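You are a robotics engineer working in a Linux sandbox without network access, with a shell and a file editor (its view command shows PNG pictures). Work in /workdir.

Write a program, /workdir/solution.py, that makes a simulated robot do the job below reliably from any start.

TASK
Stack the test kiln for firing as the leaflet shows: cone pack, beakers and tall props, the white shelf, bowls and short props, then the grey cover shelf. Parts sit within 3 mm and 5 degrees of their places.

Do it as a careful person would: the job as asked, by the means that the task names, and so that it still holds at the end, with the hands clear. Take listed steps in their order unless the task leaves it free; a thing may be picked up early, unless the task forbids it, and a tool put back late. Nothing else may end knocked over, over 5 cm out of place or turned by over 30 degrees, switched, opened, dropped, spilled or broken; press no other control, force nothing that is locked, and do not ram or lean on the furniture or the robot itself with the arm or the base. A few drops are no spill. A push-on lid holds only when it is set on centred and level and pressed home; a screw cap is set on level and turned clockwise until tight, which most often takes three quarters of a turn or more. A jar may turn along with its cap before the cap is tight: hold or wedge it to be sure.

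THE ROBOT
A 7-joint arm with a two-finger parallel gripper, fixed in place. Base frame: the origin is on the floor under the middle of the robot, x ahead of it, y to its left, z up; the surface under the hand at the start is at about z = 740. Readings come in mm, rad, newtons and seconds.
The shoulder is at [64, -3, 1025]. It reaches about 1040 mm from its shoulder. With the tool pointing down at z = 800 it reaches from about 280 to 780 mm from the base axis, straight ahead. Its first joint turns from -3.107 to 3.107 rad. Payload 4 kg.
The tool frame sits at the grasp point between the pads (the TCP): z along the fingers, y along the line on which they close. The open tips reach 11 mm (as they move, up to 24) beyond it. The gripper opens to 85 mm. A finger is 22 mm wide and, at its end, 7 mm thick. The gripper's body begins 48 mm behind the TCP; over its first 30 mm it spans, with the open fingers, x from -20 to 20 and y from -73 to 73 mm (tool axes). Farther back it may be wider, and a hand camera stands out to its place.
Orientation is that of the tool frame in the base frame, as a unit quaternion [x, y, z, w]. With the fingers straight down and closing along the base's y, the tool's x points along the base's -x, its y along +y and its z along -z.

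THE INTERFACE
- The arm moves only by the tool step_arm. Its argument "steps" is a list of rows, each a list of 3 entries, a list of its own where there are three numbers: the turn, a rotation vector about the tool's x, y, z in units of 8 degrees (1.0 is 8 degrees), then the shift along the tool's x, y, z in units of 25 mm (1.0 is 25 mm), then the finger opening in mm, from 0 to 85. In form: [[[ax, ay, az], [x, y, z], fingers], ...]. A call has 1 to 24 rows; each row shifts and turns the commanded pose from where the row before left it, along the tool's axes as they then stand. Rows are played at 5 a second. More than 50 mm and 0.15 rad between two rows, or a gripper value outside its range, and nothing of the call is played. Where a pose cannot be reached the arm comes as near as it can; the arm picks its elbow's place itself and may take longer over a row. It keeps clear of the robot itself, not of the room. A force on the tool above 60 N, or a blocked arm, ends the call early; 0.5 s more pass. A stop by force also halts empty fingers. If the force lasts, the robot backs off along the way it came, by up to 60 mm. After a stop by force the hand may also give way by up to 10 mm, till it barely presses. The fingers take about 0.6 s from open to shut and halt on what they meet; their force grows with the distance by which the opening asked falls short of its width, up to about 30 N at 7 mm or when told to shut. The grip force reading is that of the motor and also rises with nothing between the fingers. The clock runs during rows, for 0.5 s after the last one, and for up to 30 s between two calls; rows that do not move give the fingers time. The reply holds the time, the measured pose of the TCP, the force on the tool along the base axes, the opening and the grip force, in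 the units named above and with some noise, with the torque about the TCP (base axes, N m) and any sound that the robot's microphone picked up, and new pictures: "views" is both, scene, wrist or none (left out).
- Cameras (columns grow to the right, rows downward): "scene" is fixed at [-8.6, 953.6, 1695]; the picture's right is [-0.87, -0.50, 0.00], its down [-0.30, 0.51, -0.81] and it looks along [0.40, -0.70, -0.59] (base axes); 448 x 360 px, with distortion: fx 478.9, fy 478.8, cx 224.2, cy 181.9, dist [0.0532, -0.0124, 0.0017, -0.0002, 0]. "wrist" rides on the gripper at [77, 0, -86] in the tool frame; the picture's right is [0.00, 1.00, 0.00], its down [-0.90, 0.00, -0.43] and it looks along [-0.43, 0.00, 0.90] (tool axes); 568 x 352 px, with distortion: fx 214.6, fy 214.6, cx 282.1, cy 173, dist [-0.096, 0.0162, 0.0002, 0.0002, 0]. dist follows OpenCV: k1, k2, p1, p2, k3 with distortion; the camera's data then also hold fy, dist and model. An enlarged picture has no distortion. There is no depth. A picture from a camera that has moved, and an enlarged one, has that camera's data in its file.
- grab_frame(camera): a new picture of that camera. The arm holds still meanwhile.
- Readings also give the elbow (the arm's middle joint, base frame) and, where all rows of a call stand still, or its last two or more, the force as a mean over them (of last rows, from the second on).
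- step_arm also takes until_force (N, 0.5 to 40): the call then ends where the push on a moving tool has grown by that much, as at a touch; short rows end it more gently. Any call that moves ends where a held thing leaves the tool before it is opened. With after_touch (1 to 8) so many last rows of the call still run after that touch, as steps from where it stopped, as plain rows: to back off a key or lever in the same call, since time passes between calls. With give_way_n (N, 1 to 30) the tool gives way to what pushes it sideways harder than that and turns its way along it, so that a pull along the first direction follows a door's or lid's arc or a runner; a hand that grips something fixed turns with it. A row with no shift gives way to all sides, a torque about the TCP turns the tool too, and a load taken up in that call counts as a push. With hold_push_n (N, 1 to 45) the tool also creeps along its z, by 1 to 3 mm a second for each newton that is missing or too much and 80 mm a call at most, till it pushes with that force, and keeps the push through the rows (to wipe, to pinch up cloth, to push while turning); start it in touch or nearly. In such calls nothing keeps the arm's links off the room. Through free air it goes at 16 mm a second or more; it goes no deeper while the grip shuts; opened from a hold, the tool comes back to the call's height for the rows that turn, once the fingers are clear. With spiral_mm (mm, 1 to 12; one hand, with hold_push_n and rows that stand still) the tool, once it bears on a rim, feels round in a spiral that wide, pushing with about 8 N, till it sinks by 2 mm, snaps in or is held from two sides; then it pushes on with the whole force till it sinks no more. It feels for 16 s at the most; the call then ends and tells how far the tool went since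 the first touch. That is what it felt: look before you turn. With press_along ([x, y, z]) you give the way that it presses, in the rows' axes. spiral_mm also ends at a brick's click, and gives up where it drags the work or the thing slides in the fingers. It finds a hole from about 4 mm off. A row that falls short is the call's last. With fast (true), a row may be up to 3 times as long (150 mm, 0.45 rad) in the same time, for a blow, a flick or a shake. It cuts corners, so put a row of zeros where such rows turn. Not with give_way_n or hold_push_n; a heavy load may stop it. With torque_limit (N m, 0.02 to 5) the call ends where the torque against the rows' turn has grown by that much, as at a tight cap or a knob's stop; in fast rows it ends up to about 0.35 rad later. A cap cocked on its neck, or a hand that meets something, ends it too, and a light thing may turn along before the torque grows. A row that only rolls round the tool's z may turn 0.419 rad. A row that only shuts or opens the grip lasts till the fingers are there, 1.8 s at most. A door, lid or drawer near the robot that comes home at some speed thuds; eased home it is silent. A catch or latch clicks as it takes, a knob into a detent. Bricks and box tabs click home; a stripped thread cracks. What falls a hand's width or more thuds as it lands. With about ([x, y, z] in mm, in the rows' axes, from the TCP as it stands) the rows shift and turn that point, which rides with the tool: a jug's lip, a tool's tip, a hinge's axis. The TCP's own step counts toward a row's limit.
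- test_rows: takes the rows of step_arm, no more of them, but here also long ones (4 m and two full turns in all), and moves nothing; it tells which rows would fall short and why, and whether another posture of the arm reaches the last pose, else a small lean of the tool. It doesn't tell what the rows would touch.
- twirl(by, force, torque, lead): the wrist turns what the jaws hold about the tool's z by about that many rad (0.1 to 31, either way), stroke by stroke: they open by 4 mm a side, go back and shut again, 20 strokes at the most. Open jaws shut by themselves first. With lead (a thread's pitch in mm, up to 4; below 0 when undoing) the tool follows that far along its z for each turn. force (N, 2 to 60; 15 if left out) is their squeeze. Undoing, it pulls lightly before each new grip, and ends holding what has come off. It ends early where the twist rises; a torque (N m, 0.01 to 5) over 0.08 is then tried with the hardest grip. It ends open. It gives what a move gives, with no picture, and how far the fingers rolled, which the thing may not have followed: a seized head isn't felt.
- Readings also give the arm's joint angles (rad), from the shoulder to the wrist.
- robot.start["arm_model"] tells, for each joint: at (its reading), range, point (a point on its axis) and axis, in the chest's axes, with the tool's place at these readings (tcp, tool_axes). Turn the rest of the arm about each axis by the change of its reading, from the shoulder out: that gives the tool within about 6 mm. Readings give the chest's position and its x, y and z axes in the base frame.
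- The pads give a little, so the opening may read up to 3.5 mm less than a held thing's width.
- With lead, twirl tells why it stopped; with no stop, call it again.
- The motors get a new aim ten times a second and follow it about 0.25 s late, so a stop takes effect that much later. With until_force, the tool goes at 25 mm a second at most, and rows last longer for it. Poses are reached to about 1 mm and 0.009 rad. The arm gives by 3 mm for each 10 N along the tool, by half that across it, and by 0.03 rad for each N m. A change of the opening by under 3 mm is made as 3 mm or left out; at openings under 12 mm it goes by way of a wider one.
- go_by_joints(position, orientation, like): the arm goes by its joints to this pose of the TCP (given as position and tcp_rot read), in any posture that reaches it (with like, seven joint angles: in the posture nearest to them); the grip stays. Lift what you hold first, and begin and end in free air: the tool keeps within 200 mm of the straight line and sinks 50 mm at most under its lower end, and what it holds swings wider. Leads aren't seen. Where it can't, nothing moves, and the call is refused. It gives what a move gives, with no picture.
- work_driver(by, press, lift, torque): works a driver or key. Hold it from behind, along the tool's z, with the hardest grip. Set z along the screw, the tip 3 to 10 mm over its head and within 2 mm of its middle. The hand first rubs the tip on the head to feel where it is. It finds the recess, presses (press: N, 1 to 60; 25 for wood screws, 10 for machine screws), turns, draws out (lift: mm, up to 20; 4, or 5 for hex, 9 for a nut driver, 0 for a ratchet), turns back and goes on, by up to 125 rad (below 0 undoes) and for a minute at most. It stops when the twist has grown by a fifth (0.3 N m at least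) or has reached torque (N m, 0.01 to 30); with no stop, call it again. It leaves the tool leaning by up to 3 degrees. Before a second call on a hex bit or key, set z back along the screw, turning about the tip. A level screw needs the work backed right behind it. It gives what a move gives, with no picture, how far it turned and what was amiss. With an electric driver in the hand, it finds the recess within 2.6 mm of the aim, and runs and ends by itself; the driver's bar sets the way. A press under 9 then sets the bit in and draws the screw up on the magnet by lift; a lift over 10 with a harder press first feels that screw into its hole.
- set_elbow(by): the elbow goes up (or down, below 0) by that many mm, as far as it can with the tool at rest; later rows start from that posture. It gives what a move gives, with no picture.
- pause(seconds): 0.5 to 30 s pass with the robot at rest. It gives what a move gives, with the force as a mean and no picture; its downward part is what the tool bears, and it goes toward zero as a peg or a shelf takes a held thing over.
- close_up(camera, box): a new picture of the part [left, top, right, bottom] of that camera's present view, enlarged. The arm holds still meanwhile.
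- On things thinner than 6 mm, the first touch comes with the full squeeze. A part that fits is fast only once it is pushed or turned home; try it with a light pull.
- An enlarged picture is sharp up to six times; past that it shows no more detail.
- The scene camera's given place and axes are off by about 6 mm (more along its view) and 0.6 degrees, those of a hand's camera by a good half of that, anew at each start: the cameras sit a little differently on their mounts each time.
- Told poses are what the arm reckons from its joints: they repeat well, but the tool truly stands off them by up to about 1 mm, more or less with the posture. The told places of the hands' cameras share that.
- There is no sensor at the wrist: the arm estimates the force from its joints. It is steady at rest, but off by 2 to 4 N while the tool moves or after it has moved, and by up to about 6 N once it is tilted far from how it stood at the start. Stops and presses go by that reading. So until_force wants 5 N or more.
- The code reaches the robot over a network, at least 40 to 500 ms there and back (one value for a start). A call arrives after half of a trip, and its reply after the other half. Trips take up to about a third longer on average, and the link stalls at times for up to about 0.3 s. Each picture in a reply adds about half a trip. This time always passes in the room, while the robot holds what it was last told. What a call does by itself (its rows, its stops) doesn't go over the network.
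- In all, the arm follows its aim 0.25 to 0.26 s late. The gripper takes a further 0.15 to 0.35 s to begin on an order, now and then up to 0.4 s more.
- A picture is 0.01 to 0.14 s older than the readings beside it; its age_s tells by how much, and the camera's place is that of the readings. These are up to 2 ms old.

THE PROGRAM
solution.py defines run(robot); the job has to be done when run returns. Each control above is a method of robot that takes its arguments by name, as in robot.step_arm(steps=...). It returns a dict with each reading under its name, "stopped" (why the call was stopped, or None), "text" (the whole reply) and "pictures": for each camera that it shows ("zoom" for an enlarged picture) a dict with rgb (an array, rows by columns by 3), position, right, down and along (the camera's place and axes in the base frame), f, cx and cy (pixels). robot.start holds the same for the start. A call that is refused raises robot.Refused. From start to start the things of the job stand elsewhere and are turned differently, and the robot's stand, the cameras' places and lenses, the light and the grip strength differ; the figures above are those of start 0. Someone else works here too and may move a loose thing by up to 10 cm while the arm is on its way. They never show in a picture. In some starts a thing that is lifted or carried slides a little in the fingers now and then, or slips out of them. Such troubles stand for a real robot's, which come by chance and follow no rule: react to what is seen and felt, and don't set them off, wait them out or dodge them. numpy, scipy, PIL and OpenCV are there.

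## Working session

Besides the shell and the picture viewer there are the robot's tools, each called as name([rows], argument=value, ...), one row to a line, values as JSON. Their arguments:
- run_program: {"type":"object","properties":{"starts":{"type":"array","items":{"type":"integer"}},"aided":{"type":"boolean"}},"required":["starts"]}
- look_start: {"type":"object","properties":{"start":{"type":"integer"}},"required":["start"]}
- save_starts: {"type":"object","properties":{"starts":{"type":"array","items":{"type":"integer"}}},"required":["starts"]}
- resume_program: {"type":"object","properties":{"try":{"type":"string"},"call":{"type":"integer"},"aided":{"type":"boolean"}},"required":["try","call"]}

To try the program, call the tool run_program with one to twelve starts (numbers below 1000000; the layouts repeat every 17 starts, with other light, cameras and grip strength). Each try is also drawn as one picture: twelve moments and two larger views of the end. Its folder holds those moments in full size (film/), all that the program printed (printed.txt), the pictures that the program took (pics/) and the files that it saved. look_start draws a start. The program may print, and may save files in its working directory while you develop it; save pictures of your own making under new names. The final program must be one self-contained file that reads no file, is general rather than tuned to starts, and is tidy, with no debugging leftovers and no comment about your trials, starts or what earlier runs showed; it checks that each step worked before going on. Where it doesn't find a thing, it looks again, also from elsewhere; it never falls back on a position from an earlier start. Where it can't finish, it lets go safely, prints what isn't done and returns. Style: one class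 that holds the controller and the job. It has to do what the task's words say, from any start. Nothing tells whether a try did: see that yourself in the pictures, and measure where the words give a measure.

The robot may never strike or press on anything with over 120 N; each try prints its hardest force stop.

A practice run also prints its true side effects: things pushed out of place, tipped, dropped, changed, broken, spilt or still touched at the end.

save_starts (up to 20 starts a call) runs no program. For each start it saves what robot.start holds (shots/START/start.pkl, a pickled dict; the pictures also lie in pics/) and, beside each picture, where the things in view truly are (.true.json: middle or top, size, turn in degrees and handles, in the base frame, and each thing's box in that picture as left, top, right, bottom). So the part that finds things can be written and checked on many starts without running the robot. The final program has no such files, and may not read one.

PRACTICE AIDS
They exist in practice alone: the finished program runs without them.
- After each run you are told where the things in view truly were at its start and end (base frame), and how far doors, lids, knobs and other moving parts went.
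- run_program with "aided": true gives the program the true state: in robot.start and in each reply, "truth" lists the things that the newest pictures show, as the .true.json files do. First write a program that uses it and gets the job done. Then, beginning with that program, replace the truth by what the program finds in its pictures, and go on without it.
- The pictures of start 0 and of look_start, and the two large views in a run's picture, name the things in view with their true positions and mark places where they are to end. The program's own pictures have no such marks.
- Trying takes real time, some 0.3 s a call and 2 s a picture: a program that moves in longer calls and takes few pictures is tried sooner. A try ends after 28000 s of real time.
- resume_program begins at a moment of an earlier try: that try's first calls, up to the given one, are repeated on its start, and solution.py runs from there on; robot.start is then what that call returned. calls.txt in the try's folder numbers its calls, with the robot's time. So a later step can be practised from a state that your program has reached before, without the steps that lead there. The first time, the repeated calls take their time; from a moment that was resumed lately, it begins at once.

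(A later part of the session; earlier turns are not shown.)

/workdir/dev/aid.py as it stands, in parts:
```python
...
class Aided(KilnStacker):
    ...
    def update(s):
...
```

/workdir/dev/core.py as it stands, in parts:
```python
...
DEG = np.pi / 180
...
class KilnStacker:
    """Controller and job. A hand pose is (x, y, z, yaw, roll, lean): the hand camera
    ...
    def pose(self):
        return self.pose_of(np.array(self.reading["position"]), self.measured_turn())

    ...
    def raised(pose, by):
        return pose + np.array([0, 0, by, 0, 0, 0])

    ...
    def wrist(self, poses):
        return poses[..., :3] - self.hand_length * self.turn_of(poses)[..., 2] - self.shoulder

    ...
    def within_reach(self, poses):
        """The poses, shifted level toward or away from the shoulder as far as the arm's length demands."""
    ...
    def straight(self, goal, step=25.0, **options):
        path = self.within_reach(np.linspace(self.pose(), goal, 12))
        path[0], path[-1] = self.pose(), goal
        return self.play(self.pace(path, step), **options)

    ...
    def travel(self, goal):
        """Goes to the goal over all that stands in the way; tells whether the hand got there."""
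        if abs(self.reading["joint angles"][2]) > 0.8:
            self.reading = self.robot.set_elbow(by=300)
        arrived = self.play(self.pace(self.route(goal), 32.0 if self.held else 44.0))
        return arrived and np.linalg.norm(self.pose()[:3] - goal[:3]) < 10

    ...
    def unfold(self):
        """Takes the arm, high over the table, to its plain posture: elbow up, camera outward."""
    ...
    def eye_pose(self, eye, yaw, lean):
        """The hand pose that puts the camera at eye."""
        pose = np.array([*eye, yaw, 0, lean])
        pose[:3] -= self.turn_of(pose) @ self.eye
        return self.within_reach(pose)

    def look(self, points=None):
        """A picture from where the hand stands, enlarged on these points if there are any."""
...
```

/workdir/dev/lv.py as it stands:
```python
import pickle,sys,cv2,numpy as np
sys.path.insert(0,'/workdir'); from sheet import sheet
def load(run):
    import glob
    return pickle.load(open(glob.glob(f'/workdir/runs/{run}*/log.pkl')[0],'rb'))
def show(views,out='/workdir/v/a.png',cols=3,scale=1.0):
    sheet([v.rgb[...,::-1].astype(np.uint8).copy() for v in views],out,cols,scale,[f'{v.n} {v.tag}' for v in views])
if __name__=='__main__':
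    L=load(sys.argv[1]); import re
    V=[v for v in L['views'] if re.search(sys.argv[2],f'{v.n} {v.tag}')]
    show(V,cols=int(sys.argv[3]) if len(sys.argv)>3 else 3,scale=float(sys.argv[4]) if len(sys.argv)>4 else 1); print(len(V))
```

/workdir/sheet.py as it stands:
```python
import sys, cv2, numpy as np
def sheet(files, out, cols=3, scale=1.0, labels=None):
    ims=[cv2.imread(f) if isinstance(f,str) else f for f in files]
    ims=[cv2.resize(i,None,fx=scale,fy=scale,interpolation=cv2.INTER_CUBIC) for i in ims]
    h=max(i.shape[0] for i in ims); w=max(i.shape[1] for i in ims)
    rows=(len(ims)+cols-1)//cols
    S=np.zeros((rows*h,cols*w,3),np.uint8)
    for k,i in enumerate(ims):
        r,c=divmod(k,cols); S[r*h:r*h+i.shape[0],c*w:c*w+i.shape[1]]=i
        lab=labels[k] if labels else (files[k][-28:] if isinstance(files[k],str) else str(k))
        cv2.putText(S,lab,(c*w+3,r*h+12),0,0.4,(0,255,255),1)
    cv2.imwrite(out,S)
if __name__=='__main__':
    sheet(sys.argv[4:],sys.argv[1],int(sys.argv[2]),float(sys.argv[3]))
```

```bash
cd /workdir && sed -n 225,262p dev/core.py; cat dev/arm.py dev/e3.py; cat runs/008_start5/printed.txt | cut -c1-220 | head -90
```

```text
        legs = np.diff(path, axis=0)
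        rows = np.maximum(np.linalg.norm(legs[:, :3], axis=1) / step, np.linalg.norm(legs[:, 3:], axis=1) / 0.125)
        along = np.concatenate([[0], np.cumsum(rows + 1e-9)])
        count = int(np.ceil(along[-1])) + 1
        strides = np.minimum(np.minimum(np.arange(1, count + 1), np.arange(count, 0, -1)) / 2, 1)
        marks = np.concatenate([np.cumsum(strides) / strides.sum(), [1, 1]]) * along[-1]
        return np.column_stack([np.interp(marks, along, column) for column in path.T])

    def straight(self, goal, step=25.0, **options):
        path = self.within_reach(np.linspace(self.pose(), goal, 12))
        path[0], path[-1] = self.pose(), goal
        return self.play(self.pace(path, step), **options)

    def settle(self, goal):
        for _ in range(2):
            error = self.pose() - goal
            if np.linalg.norm(error[:3]) < 1.0 and np.linalg.norm(error[3:]) < 0.012:
                break
            if np.linalg.norm(error[:3]) > 15 or not self.play(np.array([goal + error / 3] * 3)):
                return False
        return np.linalg.norm(self.pose()[:3] - goal[:3]) < 3

    def route(self, goal):
        """A path to the goal: up, round the shoulder at the lowest height that clears everything, and down."""
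        start, balls = self.pose(), self.moving_shape()
        without = self.held and self.held.thing
        across = np.linspace(start, goal, 30)
        ends = np.array([start[:2], goal[:2]]) - self.shoulder[:2]
        reach = np.linspace(*np.linalg.norm(ends, axis=1), 30)
        bearing = np.linspace(*np.arctan2(ends[:, 1], ends[:, 0]), 30)
        across[:, :2] = self.shoulder[:2] + reach[:, None] * self.heading(bearing)[:, :2]
        slope = across[:, 2].copy()
        wanted = min(22, self.clearance(np.array([start, goal]), balls, without).min() - 1)
        for height in np.arange(slope.min(), slope.max() + 400, 12):
            across[:, 2] = np.maximum(slope, height)
            gaps = self.clearance(self.within_reach(across), balls, without)
            if gaps.min() > (22 if height > slope.max() or wanted < 8 else wanted):
                break
ARM= {'at': [-0.65834, 0.1412, 0.11973, 1.54339, -0.01658, 1.457, -2.35986], 'range': [[-3.05433, 3.05433], [-2.19911, 2.19911], [-3.05433, 3.05433], [0.03491, 2.53073], [-3.05433, 3.05433], [-2.04204, 2.04204], [-3.05433, 3.05433]], 'point': [[60.0, 0.0, -128.4], [56.7, -4.3, 0.0], [76.2, -27.4, 208.3], [104.1, -41.0, 416.5], [256.0, -181.9, 392.9], [331.0, -255.7, 381.0], [331.2, -255.7, 213.5]], 'axis': [[0.0, 0.0, 1.0], [0.6118, 0.791, 0.0], [-0.1113, 0.0861, -0.9901], [0.701, 0.713, -0.0168], [-0.7073, 0.6979, 0.1125], [0.7024, 0.7118, -0.0004], [-0.0004, 0.0009, 1.0]], 'slides': [False, False, False, False, False, False, False], 'tcp': [331.3, -255.9, 71.5], 'tool_axes': [[-1.0, -0.003, -0.0004], [-0.003, 1.0, -0.0009], [0.0004, -0.0009, -1.0]]}
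np.set_printoptions(precision=2,suppress=True,linewidth=200)
def run(robot):
    r=robot.grab_frame(camera='wrist')
    class W:
        def __getattr__(s,n): return getattr(robot,n)
    w=W(); w.start=dict(robot.start); w.start.update(r)
    import pickle
    print(list(w.start))
    if 'arm_model' not in w.start: w.start['arm_model']=ARM
    s=KilnStacker(w); s.opening=0
    def say(g):
        r=s.reading; print(r['time_s'],r['stopped'],(s.pose()-g)*[1,1,1,57,57,57],r['joint angles'],r['wrist_force'],r['wrist_torque'])
    p=s.pose(); print(p)
    for dz,step in ((40,8),(0,8),(60,14),(0,8),(60,20),(0,8),(60,30),(160,14)):
        g=s.within_reach(s.raised(p,dz)); s.straight(g,step); print(dz,step,end=' '); say(g)
['stopped', 'text', 'time_s', 'position', 'tcp_rot', 'wrist_force', 'wrist_torque', 'width', 'gripper_force', 'joint angles', 'elbow', 'chest position', 'chest axes', '0.95 times; it has an f, cx and cy of its own', 'tru
[ 747.5  -517.3   801.1    -1.05   -0.01    0.51]
40 8 501.4 None [ -2.77   1.15 -11.2   -0.03  -0.35  -0.6 ] [-0.541, 1.339, 0.162, 0.293, 0.101, 1.073, -0.534] [0.8, 0.2, -5.4] [0.04, 0.15, -0.03]
0 8 503.6 None [ 2.4  -2.   10.6  -0.07  0.17  0.73] [-0.536, 1.353, 0.169, 0.333, 0.105, 0.997, -0.553] [0.9, -0.3, -3.3] [0.33, 0.27, -0.08]
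60 14 505.7 None [ -2.52   1.75 -13.8   -0.    -0.47  -0.81] [-0.541, 1.316, 0.162, 0.291, 0.098, 1.101, -0.527] [0.1, 1.1, -4.6] [0.11, 0.1, -0.12]
0 8 509.3 None [ 6.3  -4.2  30.5  -0.09  0.94  1.12] [-0.543, 1.347, 0.166, 0.284, 0.096, 1.038, -0.545] [2.1, 0.2, -5.4] [0.12, 0.3, -0.18]
60 20 511.6 stopped in row 5: the arm was blocked; the commanded pose is now the measured one [ -6.72   4.35 -35.4    0.29  -1.1   -2.24] [-0.543, 1.344, 0.162, 0.281, 0.093, 1.11, -0.517] [2.6, 0.6, -4.3] [0.23, 0.41, -
0 8 514.5 None [ 0.3   0.9  -3.8   0.15 -0.19  0.23] [-0.532, 1.356, 0.173, 0.365, 0.101, 0.972, -0.553] [1.7, 0.0, -4.5] [0.33, 0.32, -0.16]
60 30 516.5 None [-2.52  0.25 -9.4  -0.25 -0.19 -0.66] [-0.545, 1.319, 0.166, 0.269, 0.091, 1.117, -0.525] [0.6, -0.1, -4.6] [0.28, 0.26, -0.2]
160 14 519.8 None [ 2.07 -0.7  17.8   0.32  0.5   1.05] [-0.543, 1.152, 0.161, 0.257, 0.087, 1.258, -0.482] [0.5, -1.4, -3.2] [0.19, 0.19, -0.08]
```

View /workdir/start0/pics/000_scene.png

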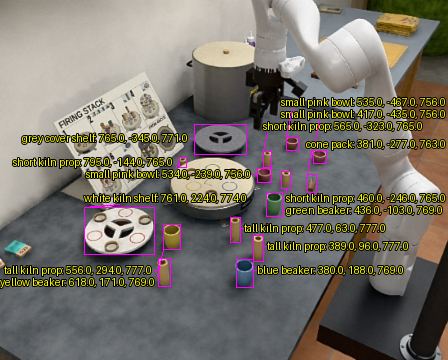

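```bash
cd /workdir && python3 dev/lv.py 007 'survey' 3 1 && python3 -c "
import sys; sys.path.insert(0,'dev')
import lv
L=lv.load('007')
for v in L['views'][:22]: print(v.n,v.tag,v.rgb.shape,round(v.f))
print(L['views'][9].truth[0])
"
```

```text
6
4 kiln (351, 568, 3) 184
6 kiln (351, 568, 3) 364
8 kiln (351, 568, 3) 384
10 kiln (351, 568, 3) 379
12 kiln (351, 568, 3) 360
14 kiln (351, 568, 3) 334
16 kiln (351, 568, 3) 362
18 kiln (351, 568, 3) 313
20 survey (351, 568, 3) 184
22 survey (351, 568, 3) 184
24 survey (351, 568, 3) 184
26 survey (351, 568, 3) 184
28 survey (351, 568, 3) 184
30 survey (351, 568, 3) 184
33 hover cone pack (351, 568, 3) 184
34 near cone pack (351, 568, 3) 769
37 low cone pack (351, 568, 3) 563
41 lifted cone pack (351, 568, 3) 442
44 above cone pack (351, 568, 3) 442
46 set cone pack (351, 568, 3) 442
50 after cone pack (351, 568, 3) 588
52 hover blue beaker (351, 568, 3) 184
{'name': 'tall kiln prop', 'centre': [550.0, -136.0, 777.0], 'size': [26.0, 25.0, 74.0], 'yaw': 180.0, 'tilt': 0, 'foot_top_z': [740.0, 814.0]}
```

View /workdir/v/a.png

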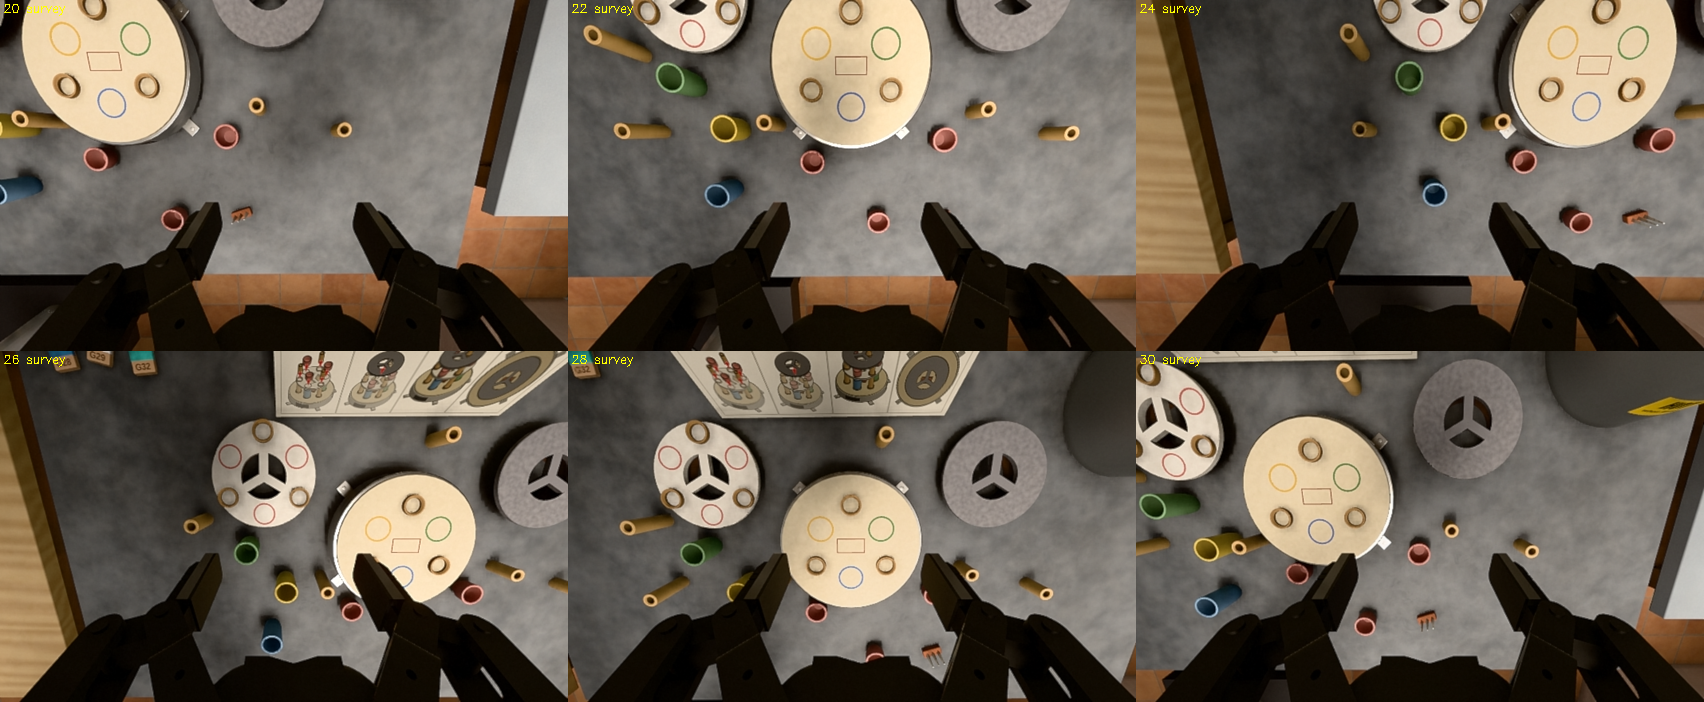

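```bash
cd /workdir && sed -n 262,284p dev/core.py; cut -c1-200 runs/007_start5/printed.txt | head -150; tail -3 runs/007_start5/calls.txt
```

```text
                break
        path = self.within_reach(np.vstack([np.linspace(start, across[0], 8), across, np.linspace(across[-1], goal, 8)]))
        path[0], path[-1] = start, goal
        return path

    def travel(self, goal):
        """Goes to the goal over all that stands in the way; tells whether the hand got there."""
        if abs(self.reading["joint angles"][2]) > 0.8:
            self.reading = self.robot.set_elbow(by=300)
        arrived = self.play(self.pace(self.route(goal), 32.0 if self.held else 44.0))
        return arrived and np.linalg.norm(self.pose()[:3] - goal[:3]) < 10

    def fingers(self, opening):
        self.opening = opening
        self.reading = self.robot.step_arm(steps=[[[0, 0, 0], [0, 0, 0], float(opening)]] * 3)

    def unfold(self):
        """Takes the arm, high over the table, to its plain posture: elbow up, camera outward."""
        start = self.pose()
        self.play(self.pace(np.array([start, self.raised(start, max(0, self.table + 400 - start[2]))]), 40))
        outward = float(np.clip(self.azimuth(start), -0.5, 0.5))
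        goal = np.array([*(self.shoulder + 460 * self.heading(outward))[:2], self.table + 440, outward, 0, 0])
        self.reading = self.robot.go_by_joints(
True [ 641.61 -281.01  800.54] [0.   0.   0.01] [-2.55  1.21  3.68  0.28  0.03  0.01]
15
cone pack [ 353. -477.  740.] take [-161.    0.   -0.] put [ 0.01  0.   -0.  ]
   truth off lifted [-1.21  0.85  0.3 ] tilt 0 yaw 109.0
   truth off above  [0.25 0.81 0.5 ] tilt 0 yaw -90.0
  set      n=45 t=87.7 w=43.9 F=[0.6, 0.1, 0.2] J3=-0.105 err=[-0.11  0.21 -0.08  0.33  0.34  0.  ]
   truth off set co [-0.61  1.01 -0.54] tilt 0 yaw -90.0
   truth off after  [ 0.39  1.01 -0.54] tilt 0 yaw -90.0
blue beaker [418. -28. 740.] take [-4.  0. -0.] put [-29.99   0.    -0.  ]
   truth off lifted [-0.06  0.9  -0.3 ] tilt 0 yaw 105.0
   truth off above  [ 0.32 -0.17 -0.2 ] tilt 0 yaw 79.0
  set      n=64 t=117.3 w=43.6 F=[-1.1, -0.3, -1.2] J3=0.003 err=[-0.31 -0.08  0.03 -0.03  0.11 -0.03]
   truth off set bl [ 0.39  0.02 -0.54] tilt 0 yaw 79.0
   truth off after  [ 0.39  0.02 -0.54] tilt 0 yaw 79.0
yellow beaker [541. -57. 740.] take [-35.   0.  -0.] put [10.01  0.   -0.  ]
   truth off lifted [ 0.1   0.14 -0.5 ] tilt 1 yaw -85.0
   truth off above  [0.5  0.79 0.2 ] tilt 1 yaw -40.0
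  set      n=83 t=145.8 w=45.1 F=[0.1, -0.2, -1.0] J3=-0.175 err=[-0.5   0.08 -0.07  0.2   0.1   0.12]
   truth off set ye [ 0.4   0.58 -0.54] tilt 1 yaw -40.0
   truth off after  [ 0.4  -0.42 -0.54] tilt 0 yaw -40.0
green beaker [623.  19. 740.] take [ 4.  0. -0.] put [-29.99   0.    -0.  ]
   truth off lifted [ 0.2 -0.1 -0.5] tilt 0 yaw -126.0
   truth off above  [ 0.67 -0.18 -0.6 ] tilt 0 yaw -160.0
  set      n=102 t=176.6 w=45.1 F=[-0.5, -0.1, 1.0] J3=-0.014 err=[-0.01 -0.57  0.13  0.08 -0.22  0.06]
   truth off set gr [ 0.39 -0.57 -0.54] tilt 0 yaw -159.0
   truth off after  [ 0.39 -0.57 -0.54] tilt 0 yaw -160.0
tall prop [679. 110. 740.] take [13.  0.  5.] put [-9.99  0.    5.  ]
   truth off lifted [-0.56  0.31  0.4 ] tilt 0 yaw 173.0
   truth off above  [-0.56  0.44 -0.1 ] tilt 0 yaw 150.0
  set      n=122 t=209.2 w=25.9 F=[0.7, 0.1, 0.6] J3=-0.075 err=[ 0.15 -0.05  0.17 -0.01 -0.11  0.3 ]
   truth off set ta [-0.61 -0.   -0.54] tilt 0 yaw 150.0
   truth off after  [-0.61  1.   -0.54] tilt 0 yaw 150.0
tall prop [ 550. -136.  740.] take [-30.   0.  -0.] put [-19.99   0.    -0.  ]
   truth off lifted [-0.14 -0.44  0.3 ] tilt 0 yaw -180.0
   truth off above  [ 0.44  0.07 -0.4 ] tilt 0 yaw -170.0
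  set      n=140 t=235.4 w=25.2 F=[-0.9, 0.6, 0.2] J3=-0.063 err=[-0.2   0.86  0.03  0.18 -0.34  0.06]
   truth off set ta [-1.1   1.06 -0.54] tilt 1 yaw -169.0
   truth off after  [-2.1   1.06 -0.54] tilt 0 yaw -168.0
tall prop [537. 102. 740.] take [10.  0. -0.] put [-29.99   0.    -0.  ]
   truth off lifted [ 0.   0.9 -0.1] tilt 0 yaw -40.0
   truth off above  [ 0.96  0.33 -0.2 ] tilt 1 yaw -79.0
  set      n=160 t=267.3 w=25.9 F=[-2.4, 1.3, 4.3] J3=-0.021 err=[-0.72  0.36  3.53  0.19 -0.08  0.14]
   truth off set ta [-0.12 -0.04  3.46] tilt 1 yaw -79.0
   truth off after  [-2.12 -0.04 -0.54] tilt 0 yaw -79.0
white shelf [765. -15. 770.] take [0.  0.  2.5] put [0.01 0.   2.5 ]
  shut     n=173 t=286.5 w=16.1 F=[1.7, 1.3, -0.5] J3=-0.058 err=[-0.19  0.2  -0.01 -0.23  0.12  0.13]
   truth off lifted [ 0.32  0.87 -0.51] tilt 0 yaw -90.0
   truth off above  [-0.02  0.84 -0.57] tilt 0 yaw -90.0
  set      n=179 t=297.5 w=16.1 F=[-0.2, -0.5, -4.1] J3=-0.077 err=[ 0.6  -0.3   0.15  0.33 -0.01 -0.09]
   truth off set wh [ 1.39  0.01 -0.54] tilt 0 yaw -90.0
   truth off after  [-1.61  1.01 -0.54] tilt 0 yaw -90.0
bowl [ 520. -460.  740.] take [-44.   0.  -0.] put [-29.99   0.    -0.  ]
   truth off lifted [ 0.81  0.73 -0.6 ] tilt 0 yaw -4.0
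   truth off above  [ 0.31  1.16 -0.  ] tilt 0 yaw 10.0
  set      n=197 t=326.3 w=43.9 F=[0.4, 1.1, 0.5] J3=0.0 err=[-0.11 -0.18  0.23  0.08  0.06  0.22]
   truth off set bo [-0.01  0.02 -0.54] tilt 0 yaw 10.0
   truth off after  [-0.01  0.02 -0.54] tilt 0 yaw 10.0
bowl [ 477. -204.  740.] take [14.  0. 10.] put [-29.99   0.    10.  ]
   truth off lifted [-0.36 -0.2  -0.7 ] tilt 0 yaw 34.0
   truth off above  [-0.69 -0.23 -0.62] tilt 0 yaw -10.0
  set      n=216 t=356.6 w=45.6 F=[1.1, -0.1, 0.1] J3=0.005 err=[-0.13 -0.42 -0.09  0.1  -0.04 -0.37]
   truth off set bo [ 0.09 -0.59 -0.54] tilt 0 yaw -10.0
   truth off after  [ 0.09 -0.59 -0.54] tilt 0 yaw -10.0
bowl [ 349. -337.  740.] take [-49.   0.  -0.] put [-19.99   0.    -0.  ]
   truth off lifted [ 0.47 -0.4  -0.  ] tilt 1 yaw 101.0
   truth off above  [ 0.42 -0.54 -0.3 ] tilt 0 yaw 130.0
  set      n=235 t=387.7 w=44.4 F=[0.6, 0.3, -0.4] J3=-0.044 err=[ 0.1  -0.01  0.53 -0.04 -0.15 -0.2 ]
   truth off set bo [ 0.1  -0.41 -0.54] tilt 1 yaw 130.0
   truth off after  [ 0.1  -0.41 -0.54] tilt 0 yaw 129.0
short prop [ 836. -341.  740.] take [-52.   0.  30.] put [-19.99   0.    30.  ]
   truth off lifted [-0.02  0.11 -0.69] tilt 0 yaw -23.0
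   truth off above  [-0.35  0.2   0.1 ] tilt 0 yaw 9.0
  set      n=255 t=417.9 w=25.2 F=[1.4, 0.5, 0.7] J3=-0.136 err=[-0.39  0.08  0.07  0.02 -0.26 -0.07]
   truth off set sh [-0.61 -0.    1.46] tilt 1 yaw 9.0
   truth off after  [-0.61 -1.   -0.54] tilt 0 yaw 11.0
short prop [ 532. -679.  740.] take [-52.   0.  20.] put [-19.99   0.    20.  ]
   truth off lifted [-0.26 -0.46 -0.04] tilt 1 yaw -142.0
   truth off above  [-0.56 -0.2  -0.33] tilt 1 yaw -110.0
  set      n=274 t=448.9 w=25.9 F=[0.4, -0.5, 0.4] J3=-0.141 err=[-0.77  0.09 -0.37 -0.11  0.17  0.1 ]
   truth off set sh [-1.1   1.06 -0.54] tilt 1 yaw -110.0
   truth off after  [-1.1   1.06 -0.54] tilt 0 yaw -110.0
short prop [ 574. -522.  740.] take [-46.   0.   5.] put [-29.99   0.     5.  ]
   truth off lifted [ 0.01 -0.45 -0.1 ] tilt 1 yaw 104.0
   truth off above  [-0.5   0.21  0.4 ] tilt 0 yaw 120.0
  set      n=293 t=478.2 w=25.2 F=[1.5, -1.1, -1.8] J3=-0.091 err=[-0.96 -0.57 -0.13  0.06  0.14 -0.05]
   truth off set sh [-1.12 -0.04  0.46] tilt 0 yaw 119.0
   truth off after  [-1.12 -0.04 -0.54] tilt 0 yaw 118.0
grey shelf [ 765. -545.  770.] take [-60.   0.  30.] put [-59.99   0.    30.  ]
  shut     n=306 t=496.2 w=16.1 F=[1.4, -0.3, -0.3] J3=0.161 err=[ 0.29 -0.04  0.92  0.19  0.25 -0.05]
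   truth off lifted [-0.48 -0.19 -1.1 ] tilt 1 yaw -91.0
   call 309 step_arm 500.6 stopped in row 7: the arm was blocked; the commanded pose is now the measured one ['stops so far: 1', 'stopped in row 7: the arm was blocked; the commanded pose is now the m
LOST grey shelf
   call 310 pause 503.3 None ['stops so far: 1'] [715.0, -497.7, 826.0] [-0.539, 1.321, 0.162, 0.307, 0.093, 1.192, -0.501] 16.1
   truth off lost g [-38.  23.  26.] tilt 4 yaw -90.0
   call 312 step_arm 506.1 None ['stops so far: 1'] [714.9, -498.2, 826.5] [-0.541, 1.318, 0.161, 0.314, 0.093, 1.187, -0.499] 85.2
   call 313 step_arm 508.3 None ['stops so far: 1'] [704.8, -491.4, 906.3] [-0.543, 1.218, 0.159, 0.283, 0.091, 1.311, -0.469] 85.2
   MOVED grey shelf [ 765. -545.  770.] -> [ 699. -511.  738.] 15
   truth off lost g [0. 0. 0.] tilt 15 yaw -97.0
   call 315 step_arm 511.9 None ['stops so far: 1'] [548.9, -282.3, 1119.4] [-0.728, 0.476, -0.236, 1.04, -0.017, 1.426, 0.529] 85.2
real 415.6978282928467
314 508.6 s close_up
315 511.9 s step_arm
316 512.1 s close_up
```

```bash
cd /workdir && python3 - <<'E'
import json,glob,numpy as np
for s in range(17):
    seen={}
    for f in sorted(glob.glob(f'shots/{s}/pics/*.true.json')):
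        T=json.load(open(f)); T=T if isinstance(T,list) else T.get('things',T)
        for t in T:
            if 'shelf' in t['name'] or 'kiln'==t['name'][:4] or 'pack' in t['name']: seen[t['name']]=(t['centre'][:2],t['yaw'],round(np.hypot(t['centre'][0]-60,t['centre'][1])))
    print(s,{k[:9]:v for k,v in sorted(seen.items())})
E
cat > dev/e4.py <<'E'
np.set_printoptions(precision=2,suppress=True,linewidth=200)
def run(robot):
    r=robot.grab_frame(camera='wrist')
    class W:
        def __getattr__(s,n): return getattr(robot,n)
    w=W(); w.start=dict(robot.start); w.start.update(r)
    s=KilnStacker(w); s.opening=0
    def say(g):
        r=s.reading; print(r['time_s'],r['stopped'] and 'STOP',(s.pose()-g)[:3],r['joint angles'],r['wrist_force'],round(np.linalg.norm(s.wrist(s.pose()))))
    p=s.pose(); print(p,s.stretch)
    g=s.within_reach(s.raised(p,40)); s.straight(g,8); say(g)
    for k in range(6): s.reading=robot.pause(seconds=0.5); say(g)
    for pull in (10,20,30,45,60):
        s.stretch=(275,s.upper_arm+s.forearm-7-pull)
        for dz,step in ((100,14),(60,14),(120,25)):
            g=s.within_reach(s.raised(p,dz)); s.straight(g,step); print(pull,dz,step,end=' '); say(g)
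E
cat dev/core.py dev/e4.py > solution.py
```

```text
0 {'cone pack': ([381.0, -277.0], 100.0, 424), 'grey cove': ([765.0, -345.0], -90.0, 785), 'white kil': ([761.0, 224.0], -95.0, 736)}
1 {'cone pack': ([495.0, -263.0], 19.0, 508), 'grey cove': ([763.0, -194.0], -88.0, 729), 'white kil': ([740.0, 281.0], -79.0, 736)}
2 {'cone pack': ([359.0, -113.0], -81.0, 320), 'grey cove': ([765.0, -145.0], -90.0, 720), 'white kil': ([756.0, 390.0], -89.0, 798)}
3 {'grey cove': ([744.0, -432.0], -88.0, 809), 'shelf res': ([749.0, 35.0], -97.0, 690), 'white kil': ([749.0, 35.0], -97.0, 690)}
4 {'cone pack': ([550.0, -294.0], -22.0, 571), 'grey cove': ([736.0, -312.0], -90.0, 745), 'shelf res': ([711.0, 161.0], -91.0, 671), 'white kil': ([711.0, 161.0], -91.0, 671)}
5 {'cone pack': ([353.0, -477.0], 109.0, 560), 'grey cove': ([765.0, -545.0], -90.0, 891), 'white kil': ([765.0, -15.0], -90.0, 705)}
6 {'cone pack': ([567.0, -231.0], 29.0, 557), 'grey cove': ([722.0, -175.0], -106.0, 685), 'white kil': ([765.0, 335.0], -90.0, 781)}
7 {'cone pack': ([601.0, -322.0], 179.0, 630), 'grey cove': ([734.0, -456.0], -98.0, 814), 'shelf res': ([765.0, 85.0], -90.0, 710), 'white kil': ([765.0, 85.0], -90.0, 710)}
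8 {'cone pack': ([474.0, -314.0], -19.0, 520), 'grey cove': ([761.0, -425.0], -92.0, 820), 'white kil': ([740.0, 62.0], -69.0, 683)}
9 {'cone pack': ([619.0, -285.0], 70.0, 627), 'grey cove': ([760.0, -253.0], -95.0, 744), 'white kil': ([710.0, 254.0], -108.0, 698)}
10 {'cone pack': ([492.0, -562.0], 67.0, 709), 'grey cove': ([712.0, -513.0], -71.0, 830), 'shelf res': ([746.0, 42.0], -97.0, 687), 'white kil': ([746.0, 42.0], -97.0, 687)}
11 {'cone pack': ([398.0, -275.0], -119.0, 436), 'grey cove': ([741.0, -429.0], -96.0, 805), 'shelf res': ([744.0, 139.0], -104.0, 698), 'white kil': ([744.0, 139.0], -104.0, 698)}
12 {'cone pack': ([595.0, -322.0], -173.0, 624), 'grey cove': ([765.0, -245.0], -90.0, 746), 'white kil': ([757.0, 315.0], -89.0, 765)}
13 {'cone pack': ([685.0, -281.0], 68.0, 685), 'grey cove': ([741.0, -108.0], -95.0, 690), 'white kil': ([760.0, 398.0], -86.0, 805)}
14 {'cone pack': ([634.0, -360.0], -62.0, 678), 'grey cove': ([765.0, -245.0], -90.0, 746), 'shelf res': ([764.0, 299.0], -91.0, 765), 'white kil': ([764.0, 299.0], -91.0, 765)}
15 {'grey cove': ([757.0, -397.0], -95.0, 802), 'shelf res': ([765.0, 85.0], -90.0, 710), 'white kil': ([765.0, 85.0], -90.0, 710)}
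16 {'cone pack': ([684.0, -378.0], 71.0, 730), 'grey cove': ([743.0, -117.0], -92.0, 693), 'shelf res': ([743.0, -117.0], -92.0, 693), 'white kil': ([706.0, 449.0], -56.0, 787)}
```

resume_program(try="007_start5", call=308, aided=true)

```text
start 5: the program ran to its end; ended at 539 s after 23 calls; force stops 0; side effects: kiln shelf cover is still touched; picture: runs/009_start5/film.png
truly, at the start (base frame, mm): tall kiln prop middle [550.0, -136.0, 777.0], turned 180.0 degrees; tall kiln prop middle [679.0, 110.0, 777.0], turned 173.0 degrees; tall kiln prop middle [537.0, 102.0, 777.0], turned -40.0 degrees; short kiln prop middle [574.0, -522.0, 765.0], turned 104.0 degrees; short kiln prop middle [836.0, -341.0, 765.0], turned -22.0 degrees; short kiln prop middle [532.0, -679.0, 765.0], turned -142.0 degrees; white kiln shelf middle [765.0, -15.0, 774.0], turned -90.0 degrees; grey cover shelf middle [765.0, -545.0, 771.0], turned -90.0 degrees; blue beaker middle [418.0, -28.0, 769.0], turned 106.0 degrees; small pink bowl middle [520.0, -460.0, 756.0], turned -4.0 degrees; green beaker middle [623.0, 19.0, 769.0], turned -126.0 degrees; small pink bowl middle [477.0, -204.0, 756.0], turned 34.0 degrees; yellow beaker middle [541.0, -57.0, 769.0], turned -85.0 degrees; small pink bowl middle [349.0, -337.0, 756.0], turned 101.0 degrees; cone pack middle [353.0, -477.0, 763.0], turned 109.0 degrees
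truly, at the end (base frame, mm): tall kiln prop middle [602.0, -215.0, 837.0], turned -168.0 degrees; short kiln prop middle [603.0, -346.0, 908.0], turned 118.0 degrees; short kiln prop middle [716.0, -282.0, 908.0], turned 11.0 degrees; short kiln prop middle [603.0, -215.0, 908.0], turned -110.0 degrees; white kiln shelf middle [640.0, -281.0, 878.0], turned -90.0 degrees; grey cover shelf middle [697.0, -501.0, 898.0], turned -90.0 degrees; blue beaker middle [578.0, -281.0, 829.0], turned 79.0 degrees; small pink bowl middle [574.0, -282.0, 899.0], turned 10.0 degrees; green beaker middle [674.0, -337.0, 829.0], turned -160.0 degrees; small pink bowl middle [677.0, -341.0, 899.0], turned -10.0 degrees; yellow beaker middle [674.0, -226.0, 829.0], turned -40.0 degrees; small pink bowl middle [677.0, -222.0, 899.0], turned 129.0 degrees; shelf rest middle [765.0, -545.0, 755.0], turned -90.0 degrees; leaflet middle [974.0, -246.0, 873.0], turned -89.0 degrees; kiln hood middle [900.0, -820.0, 865.0], turned -90.0 degrees
01.1    -1.05   -0.01    0.51] (275.0, np.float64(728.180206796653))
501.4 None [ -2.58   1.3  -11.1 ] [-0.541, 1.339, 0.162, 0.293, 0.101, 1.073, -0.534] [0.8, 0.2, -5.4] 728
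502.7 None [ -2.48   1.3  -10.4 ] [-0.541, 1.339, 0.162, 0.293, 0.101, 1.072, -0.534] [0.7, 0.3, -5.7] 728
503.9 None [-2.48  1.1  -9.3 ] [-0.541, 1.337, 0.162, 0.293, 0.101, 1.072, -0.534] [0.7, 0.2, -5.6] 727
505.2 None [-2.28  1.   -8.6 ] [-0.541, 1.335, 0.162, 0.293, 0.101, 1.072, -0.534] [0.6, 0.0, -5.5] 727
506.7 None [-1.78  0.8  -7.5 ] [-0.541, 1.335, 0.162, 0.293, 0.101, 1.072, -0.534] [0.5, 0.3, -5.2] 728
507.9 None [-1.78  0.7  -6.6 ] [-0.541, 1.333, 0.162, 0.293, 0.101, 1.072, -0.534] [0.6, 0.2, -5.5] 727
509.2 None [-1.78  0.5  -5.6 ] [-0.541, 1.332, 0.162, 0.293, 0.101, 1.072, -0.534] [0.7, 0.3, -5.3] 727
10 100 14 511.7 None [ 0.66 -0.06  1.1 ] [-0.529, 1.176, 0.162, 0.44, 0.106, 1.072, -0.524] [1.9, 0.3, -5.0] 718
10 60 14 513.7 None [ 2.34 -1.18 15.  ] [-0.529, 1.215, 0.168, 0.447, 0.105, 1.014, -0.538] [2.3, 0.2, -4.8] 718
10 120 25 515.4 None [ 0.42 -0.12  0.3 ] [-0.534, 1.15, 0.157, 0.438, 0.098, 1.1, -0.51] [0.1, 1.1, -4.5] 718
20 100 14 517.4 None [-0.88 -0.08 -1.1 ] [-0.524, 1.129, 0.166, 0.552, 0.106, 1.014, -0.524] [0.8, -0.3, -3.3] 709
20 60 14 519.4 None [ 0.7  -0.25  0.7 ] [-0.522, 1.183, 0.169, 0.559, 0.105, 0.948, -0.541] [1.4, -0.8, -4.3] 708
20 120 25 521.4 None [-0.46  0.22  0.  ] [-0.522, 1.096, 0.166, 0.557, 0.101, 1.037, -0.517] [1.1, -0.3, -5.1] 708
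30 100 14 523.4 None [ 0.08 -0.01  0.3 ] [-0.515, 1.091, 0.173, 0.632, 0.105, 0.974, -0.538] [1.0, 0.1, -3.4] 700
30 60 14 525.3 None [-0.23 -0.12 -0.1 ] [-0.513, 1.143, 0.178, 0.651, 0.106, 0.901, -0.545] [1.8, -0.8, -3.9] 698
30 120 25 527.3 None [0.35 0.46 0.1 ] [-0.511, 1.056, 0.175, 0.649, 0.103, 0.988, -0.522] [2.8, -0.1, -6.3] 698
45 100 14 529.4 None [-0.12 -0.16 -0.6 ] [-0.503, 1.031, 0.182, 0.768, 0.108, 0.894, -0.538] [0.8, 0.0, -4.8] 683
45 60 14 531.4 None [ 0.63 -0.79  0.4 ] [-0.503, 1.093, 0.185, 0.764, 0.106, 0.84, -0.552] [0.8, 0.8, -3.9] 684
45 120 25 533.4 None [-0.35  0.55  0.1 ] [-0.501, 0.998, 0.183, 0.773, 0.105, 0.92, -0.529] [2.3, 0.8, -6.2] 682
60 100 14 535.3 None [-0.01  0.38 -0.3 ] [-0.503, 0.984, 0.157, 0.867, 0.148, 0.846, -0.571] [1.6, 0.9, -3.8] 669
60 60 14 537.3 None [-0.4  -0.55  0.5 ] [-0.506, 1.038, 0.159, 0.885, 0.147, 0.766, -0.578] [0.6, 0.9, -3.4] 666
60 120 25 539.3 None [0.56 0.53 0.1 ] [-0.503, 0.955, 0.157, 0.867, 0.143, 0.874, -0.552] [0.9, 0.5, -4.1] 669
```

```bash
cd /workdir && cat > dev/e5.py <<'E'
def run(robot):
    s=KilnStacker(robot); s.unfold()
    K=np.array([640.,-80,800])
    import json
    T=[t for t in robot.start['truth'] if 'leaflet' in t['name']]; print(T)
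    c=np.array(T[0]['centre']) if T else np.array([974.,-45,873])
    ims=[]
    s.travel(s.eye_pose(c+[-300,0,230],0,62*DEG))
    v=s.look(); ims.append(v.rgb)
    for y in (160,55,-55,-160):
        up=np.array([np.sin(32*DEG),0,np.cos(32*DEG)])
        pts=np.array([c+[0,y+dy,0]+up*h for dy in (-55,55) for h in (-110,0)])+[-15,0,0]
        ims.append(s.look(pts).rgb)
        pts=np.array([c+[0,y+dy,0]+up*h for dy in (-55,55) for h in (-20,90)])+[-15,0,0]
        ims.append(s.look(pts).rgb)
    for k,i in enumerate(ims): cv2.imwrite(f'leaf{k}.png',i[...,::-1])
E
cat dev/core.py dev/e5.py > solution.py
```

```text
(no output)
```

run_program(starts=[0], aided=true)

```text
start 0: the program ran to its end; ended at 14 s after 12 calls; force stops 0; side effects: none; picture: runs/010_start0/film.png
truly, at the start (base frame, mm): tall kiln prop middle [477.0, 63.0, 777.0], turned -116.0 degrees; tall kiln prop middle [389.0, 96.0, 777.0], turned 32.0 degrees; tall kiln prop middle [556.0, 294.0, 777.0], turned 29.0 degrees; short kiln prop middle [460.0, -246.0, 765.0], turned 52.0 degrees; short kiln prop middle [565.0, -323.0, 765.0], turned 157.0 degrees; short kiln prop middle [795.0, -144.0, 765.0], turned -11.0 degrees; white kiln shelf middle [761.0, 224.0, 774.0], turned -95.0 degrees; grey cover shelf middle [765.0, -345.0, 771.0], turned -90.0 degrees; blue beaker middle [380.0, 188.0, 769.0], turned -5.0 degrees; small pink bowl middle [534.0, -239.0, 756.0], turned 86.0 degrees; green beaker middle [436.0, -103.0, 769.0], turned 58.0 degrees; small pink bowl middle [417.0, -435.0, 756.0], turned 83.0 degrees; yellow beaker middle [618.0, 171.0, 769.0], turned 167.0 degrees; small pink bowl middle [535.0, -467.0, 756.0], turned -162.0 degrees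; cone pack middle [381.0, -277.0, 763.0], turned 100.0 degrees
truly, at the end (base frame, mm): tall kiln prop middle [477.0, 63.0, 777.0], turned -116.0 degrees; tall kiln prop middle [389.0, 96.0, 777.0], turned 32.0 degrees; tall kiln prop middle [556.0, 294.0, 777.0], turned 29.0 degrees; short kiln prop middle [460.0, -246.0, 765.0], turned 52.0 degrees; short kiln prop middle [565.0, -323.0, 765.0], turned 157.0 degrees; short kiln prop middle [795.0, -144.0, 765.0], turned -11.0 degrees; white kiln shelf middle [761.0, 224.0, 774.0], turned -95.0 degrees; grey cover shelf middle [765.0, -345.0, 771.0], turned -90.0 degrees; blue beaker middle [380.0, 188.0, 769.0], turned -5.0 degrees; small pink bowl middle [534.0, -239.0, 756.0], turned 86.0 degrees; green beaker middle [436.0, -103.0, 769.0], turned 58.0 degrees; small pink bowl middle [417.0, -435.0, 756.0], turned 83.0 degrees; yellow beaker middle [618.0, 171.0, 769.0], turned 167.0 degrees; small pink bowl middle [535.0, -467.0, 756.0], turned -162.0 degrees; cone pack middle [381.0, -277.0, 763.0], turned 100.0 degrees; leaflet middle [974.0, -60.0, 873.0], turned -90.0 degrees
[]
[ WARN:0@11.042] global loadsave.cpp:1063 imwrite_ Unsupported depth image for selected encoder is fallbacked to CV_8U.
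```

```bash
cd /workdir && R=runs/010_start0; python3 sheet.py v/a.png 3 1 $R/leaf{0,1,2,3,4,5,6,7,8}.png
```

```text
(no output)
```

View /workdir/v/a.png

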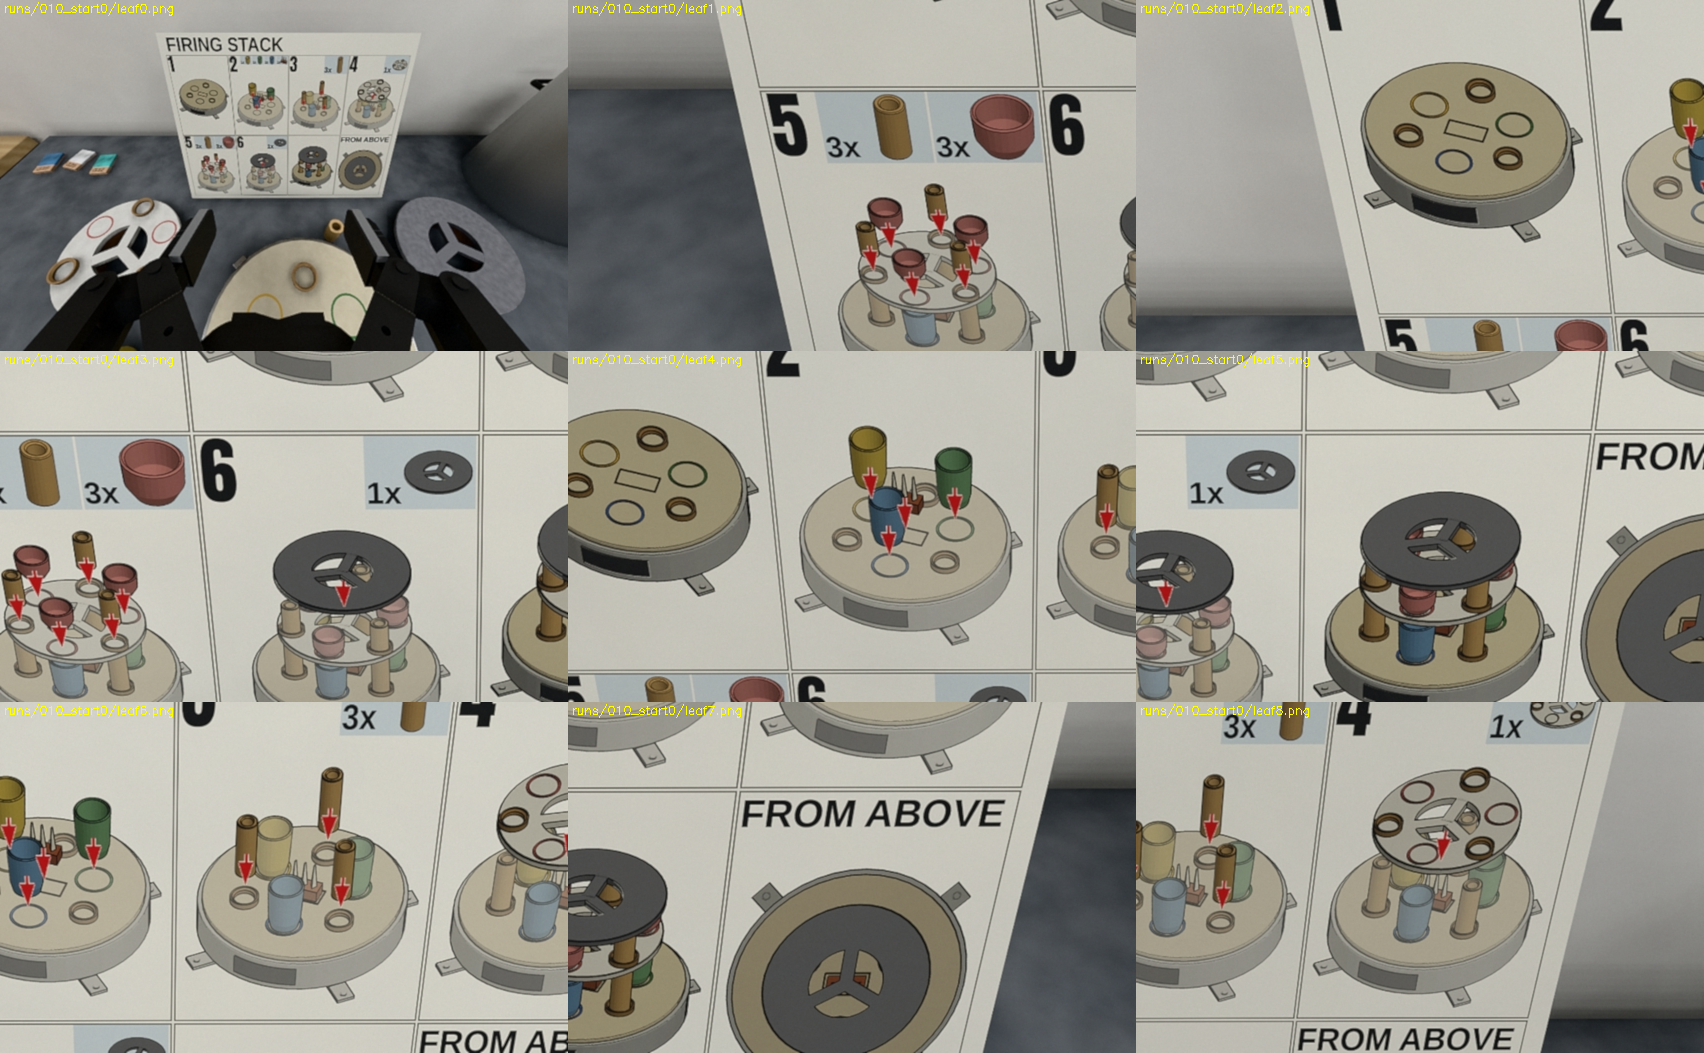

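```bash
cd /workdir && python3 - <<'E'
import cv2,numpy as np,sys
from sheet import sheet
R='runs/010_start0/'
def c(k,x,y,w=60): return cv2.resize(cv2.imread(R+f'leaf{k}.png')[y-w:y+w,x-w:x+w],None,fx=4,fy=4,interpolation=cv2.INTER_CUBIC)
L=__import__('pickle').load(open('runs/007_start5/log.pkl','rb'))['views']
v=[x for x in L if x.tag in('after cone pack','set cone pack','near cone pack')]
sheet([c(4,338,145),c(6,310,180),c(8,305,185),c(7,280,280)]+[x.rgb[...,::-1].copy() for x in v],'v/a.png',4,1)
E
```

```text
(no output)
```

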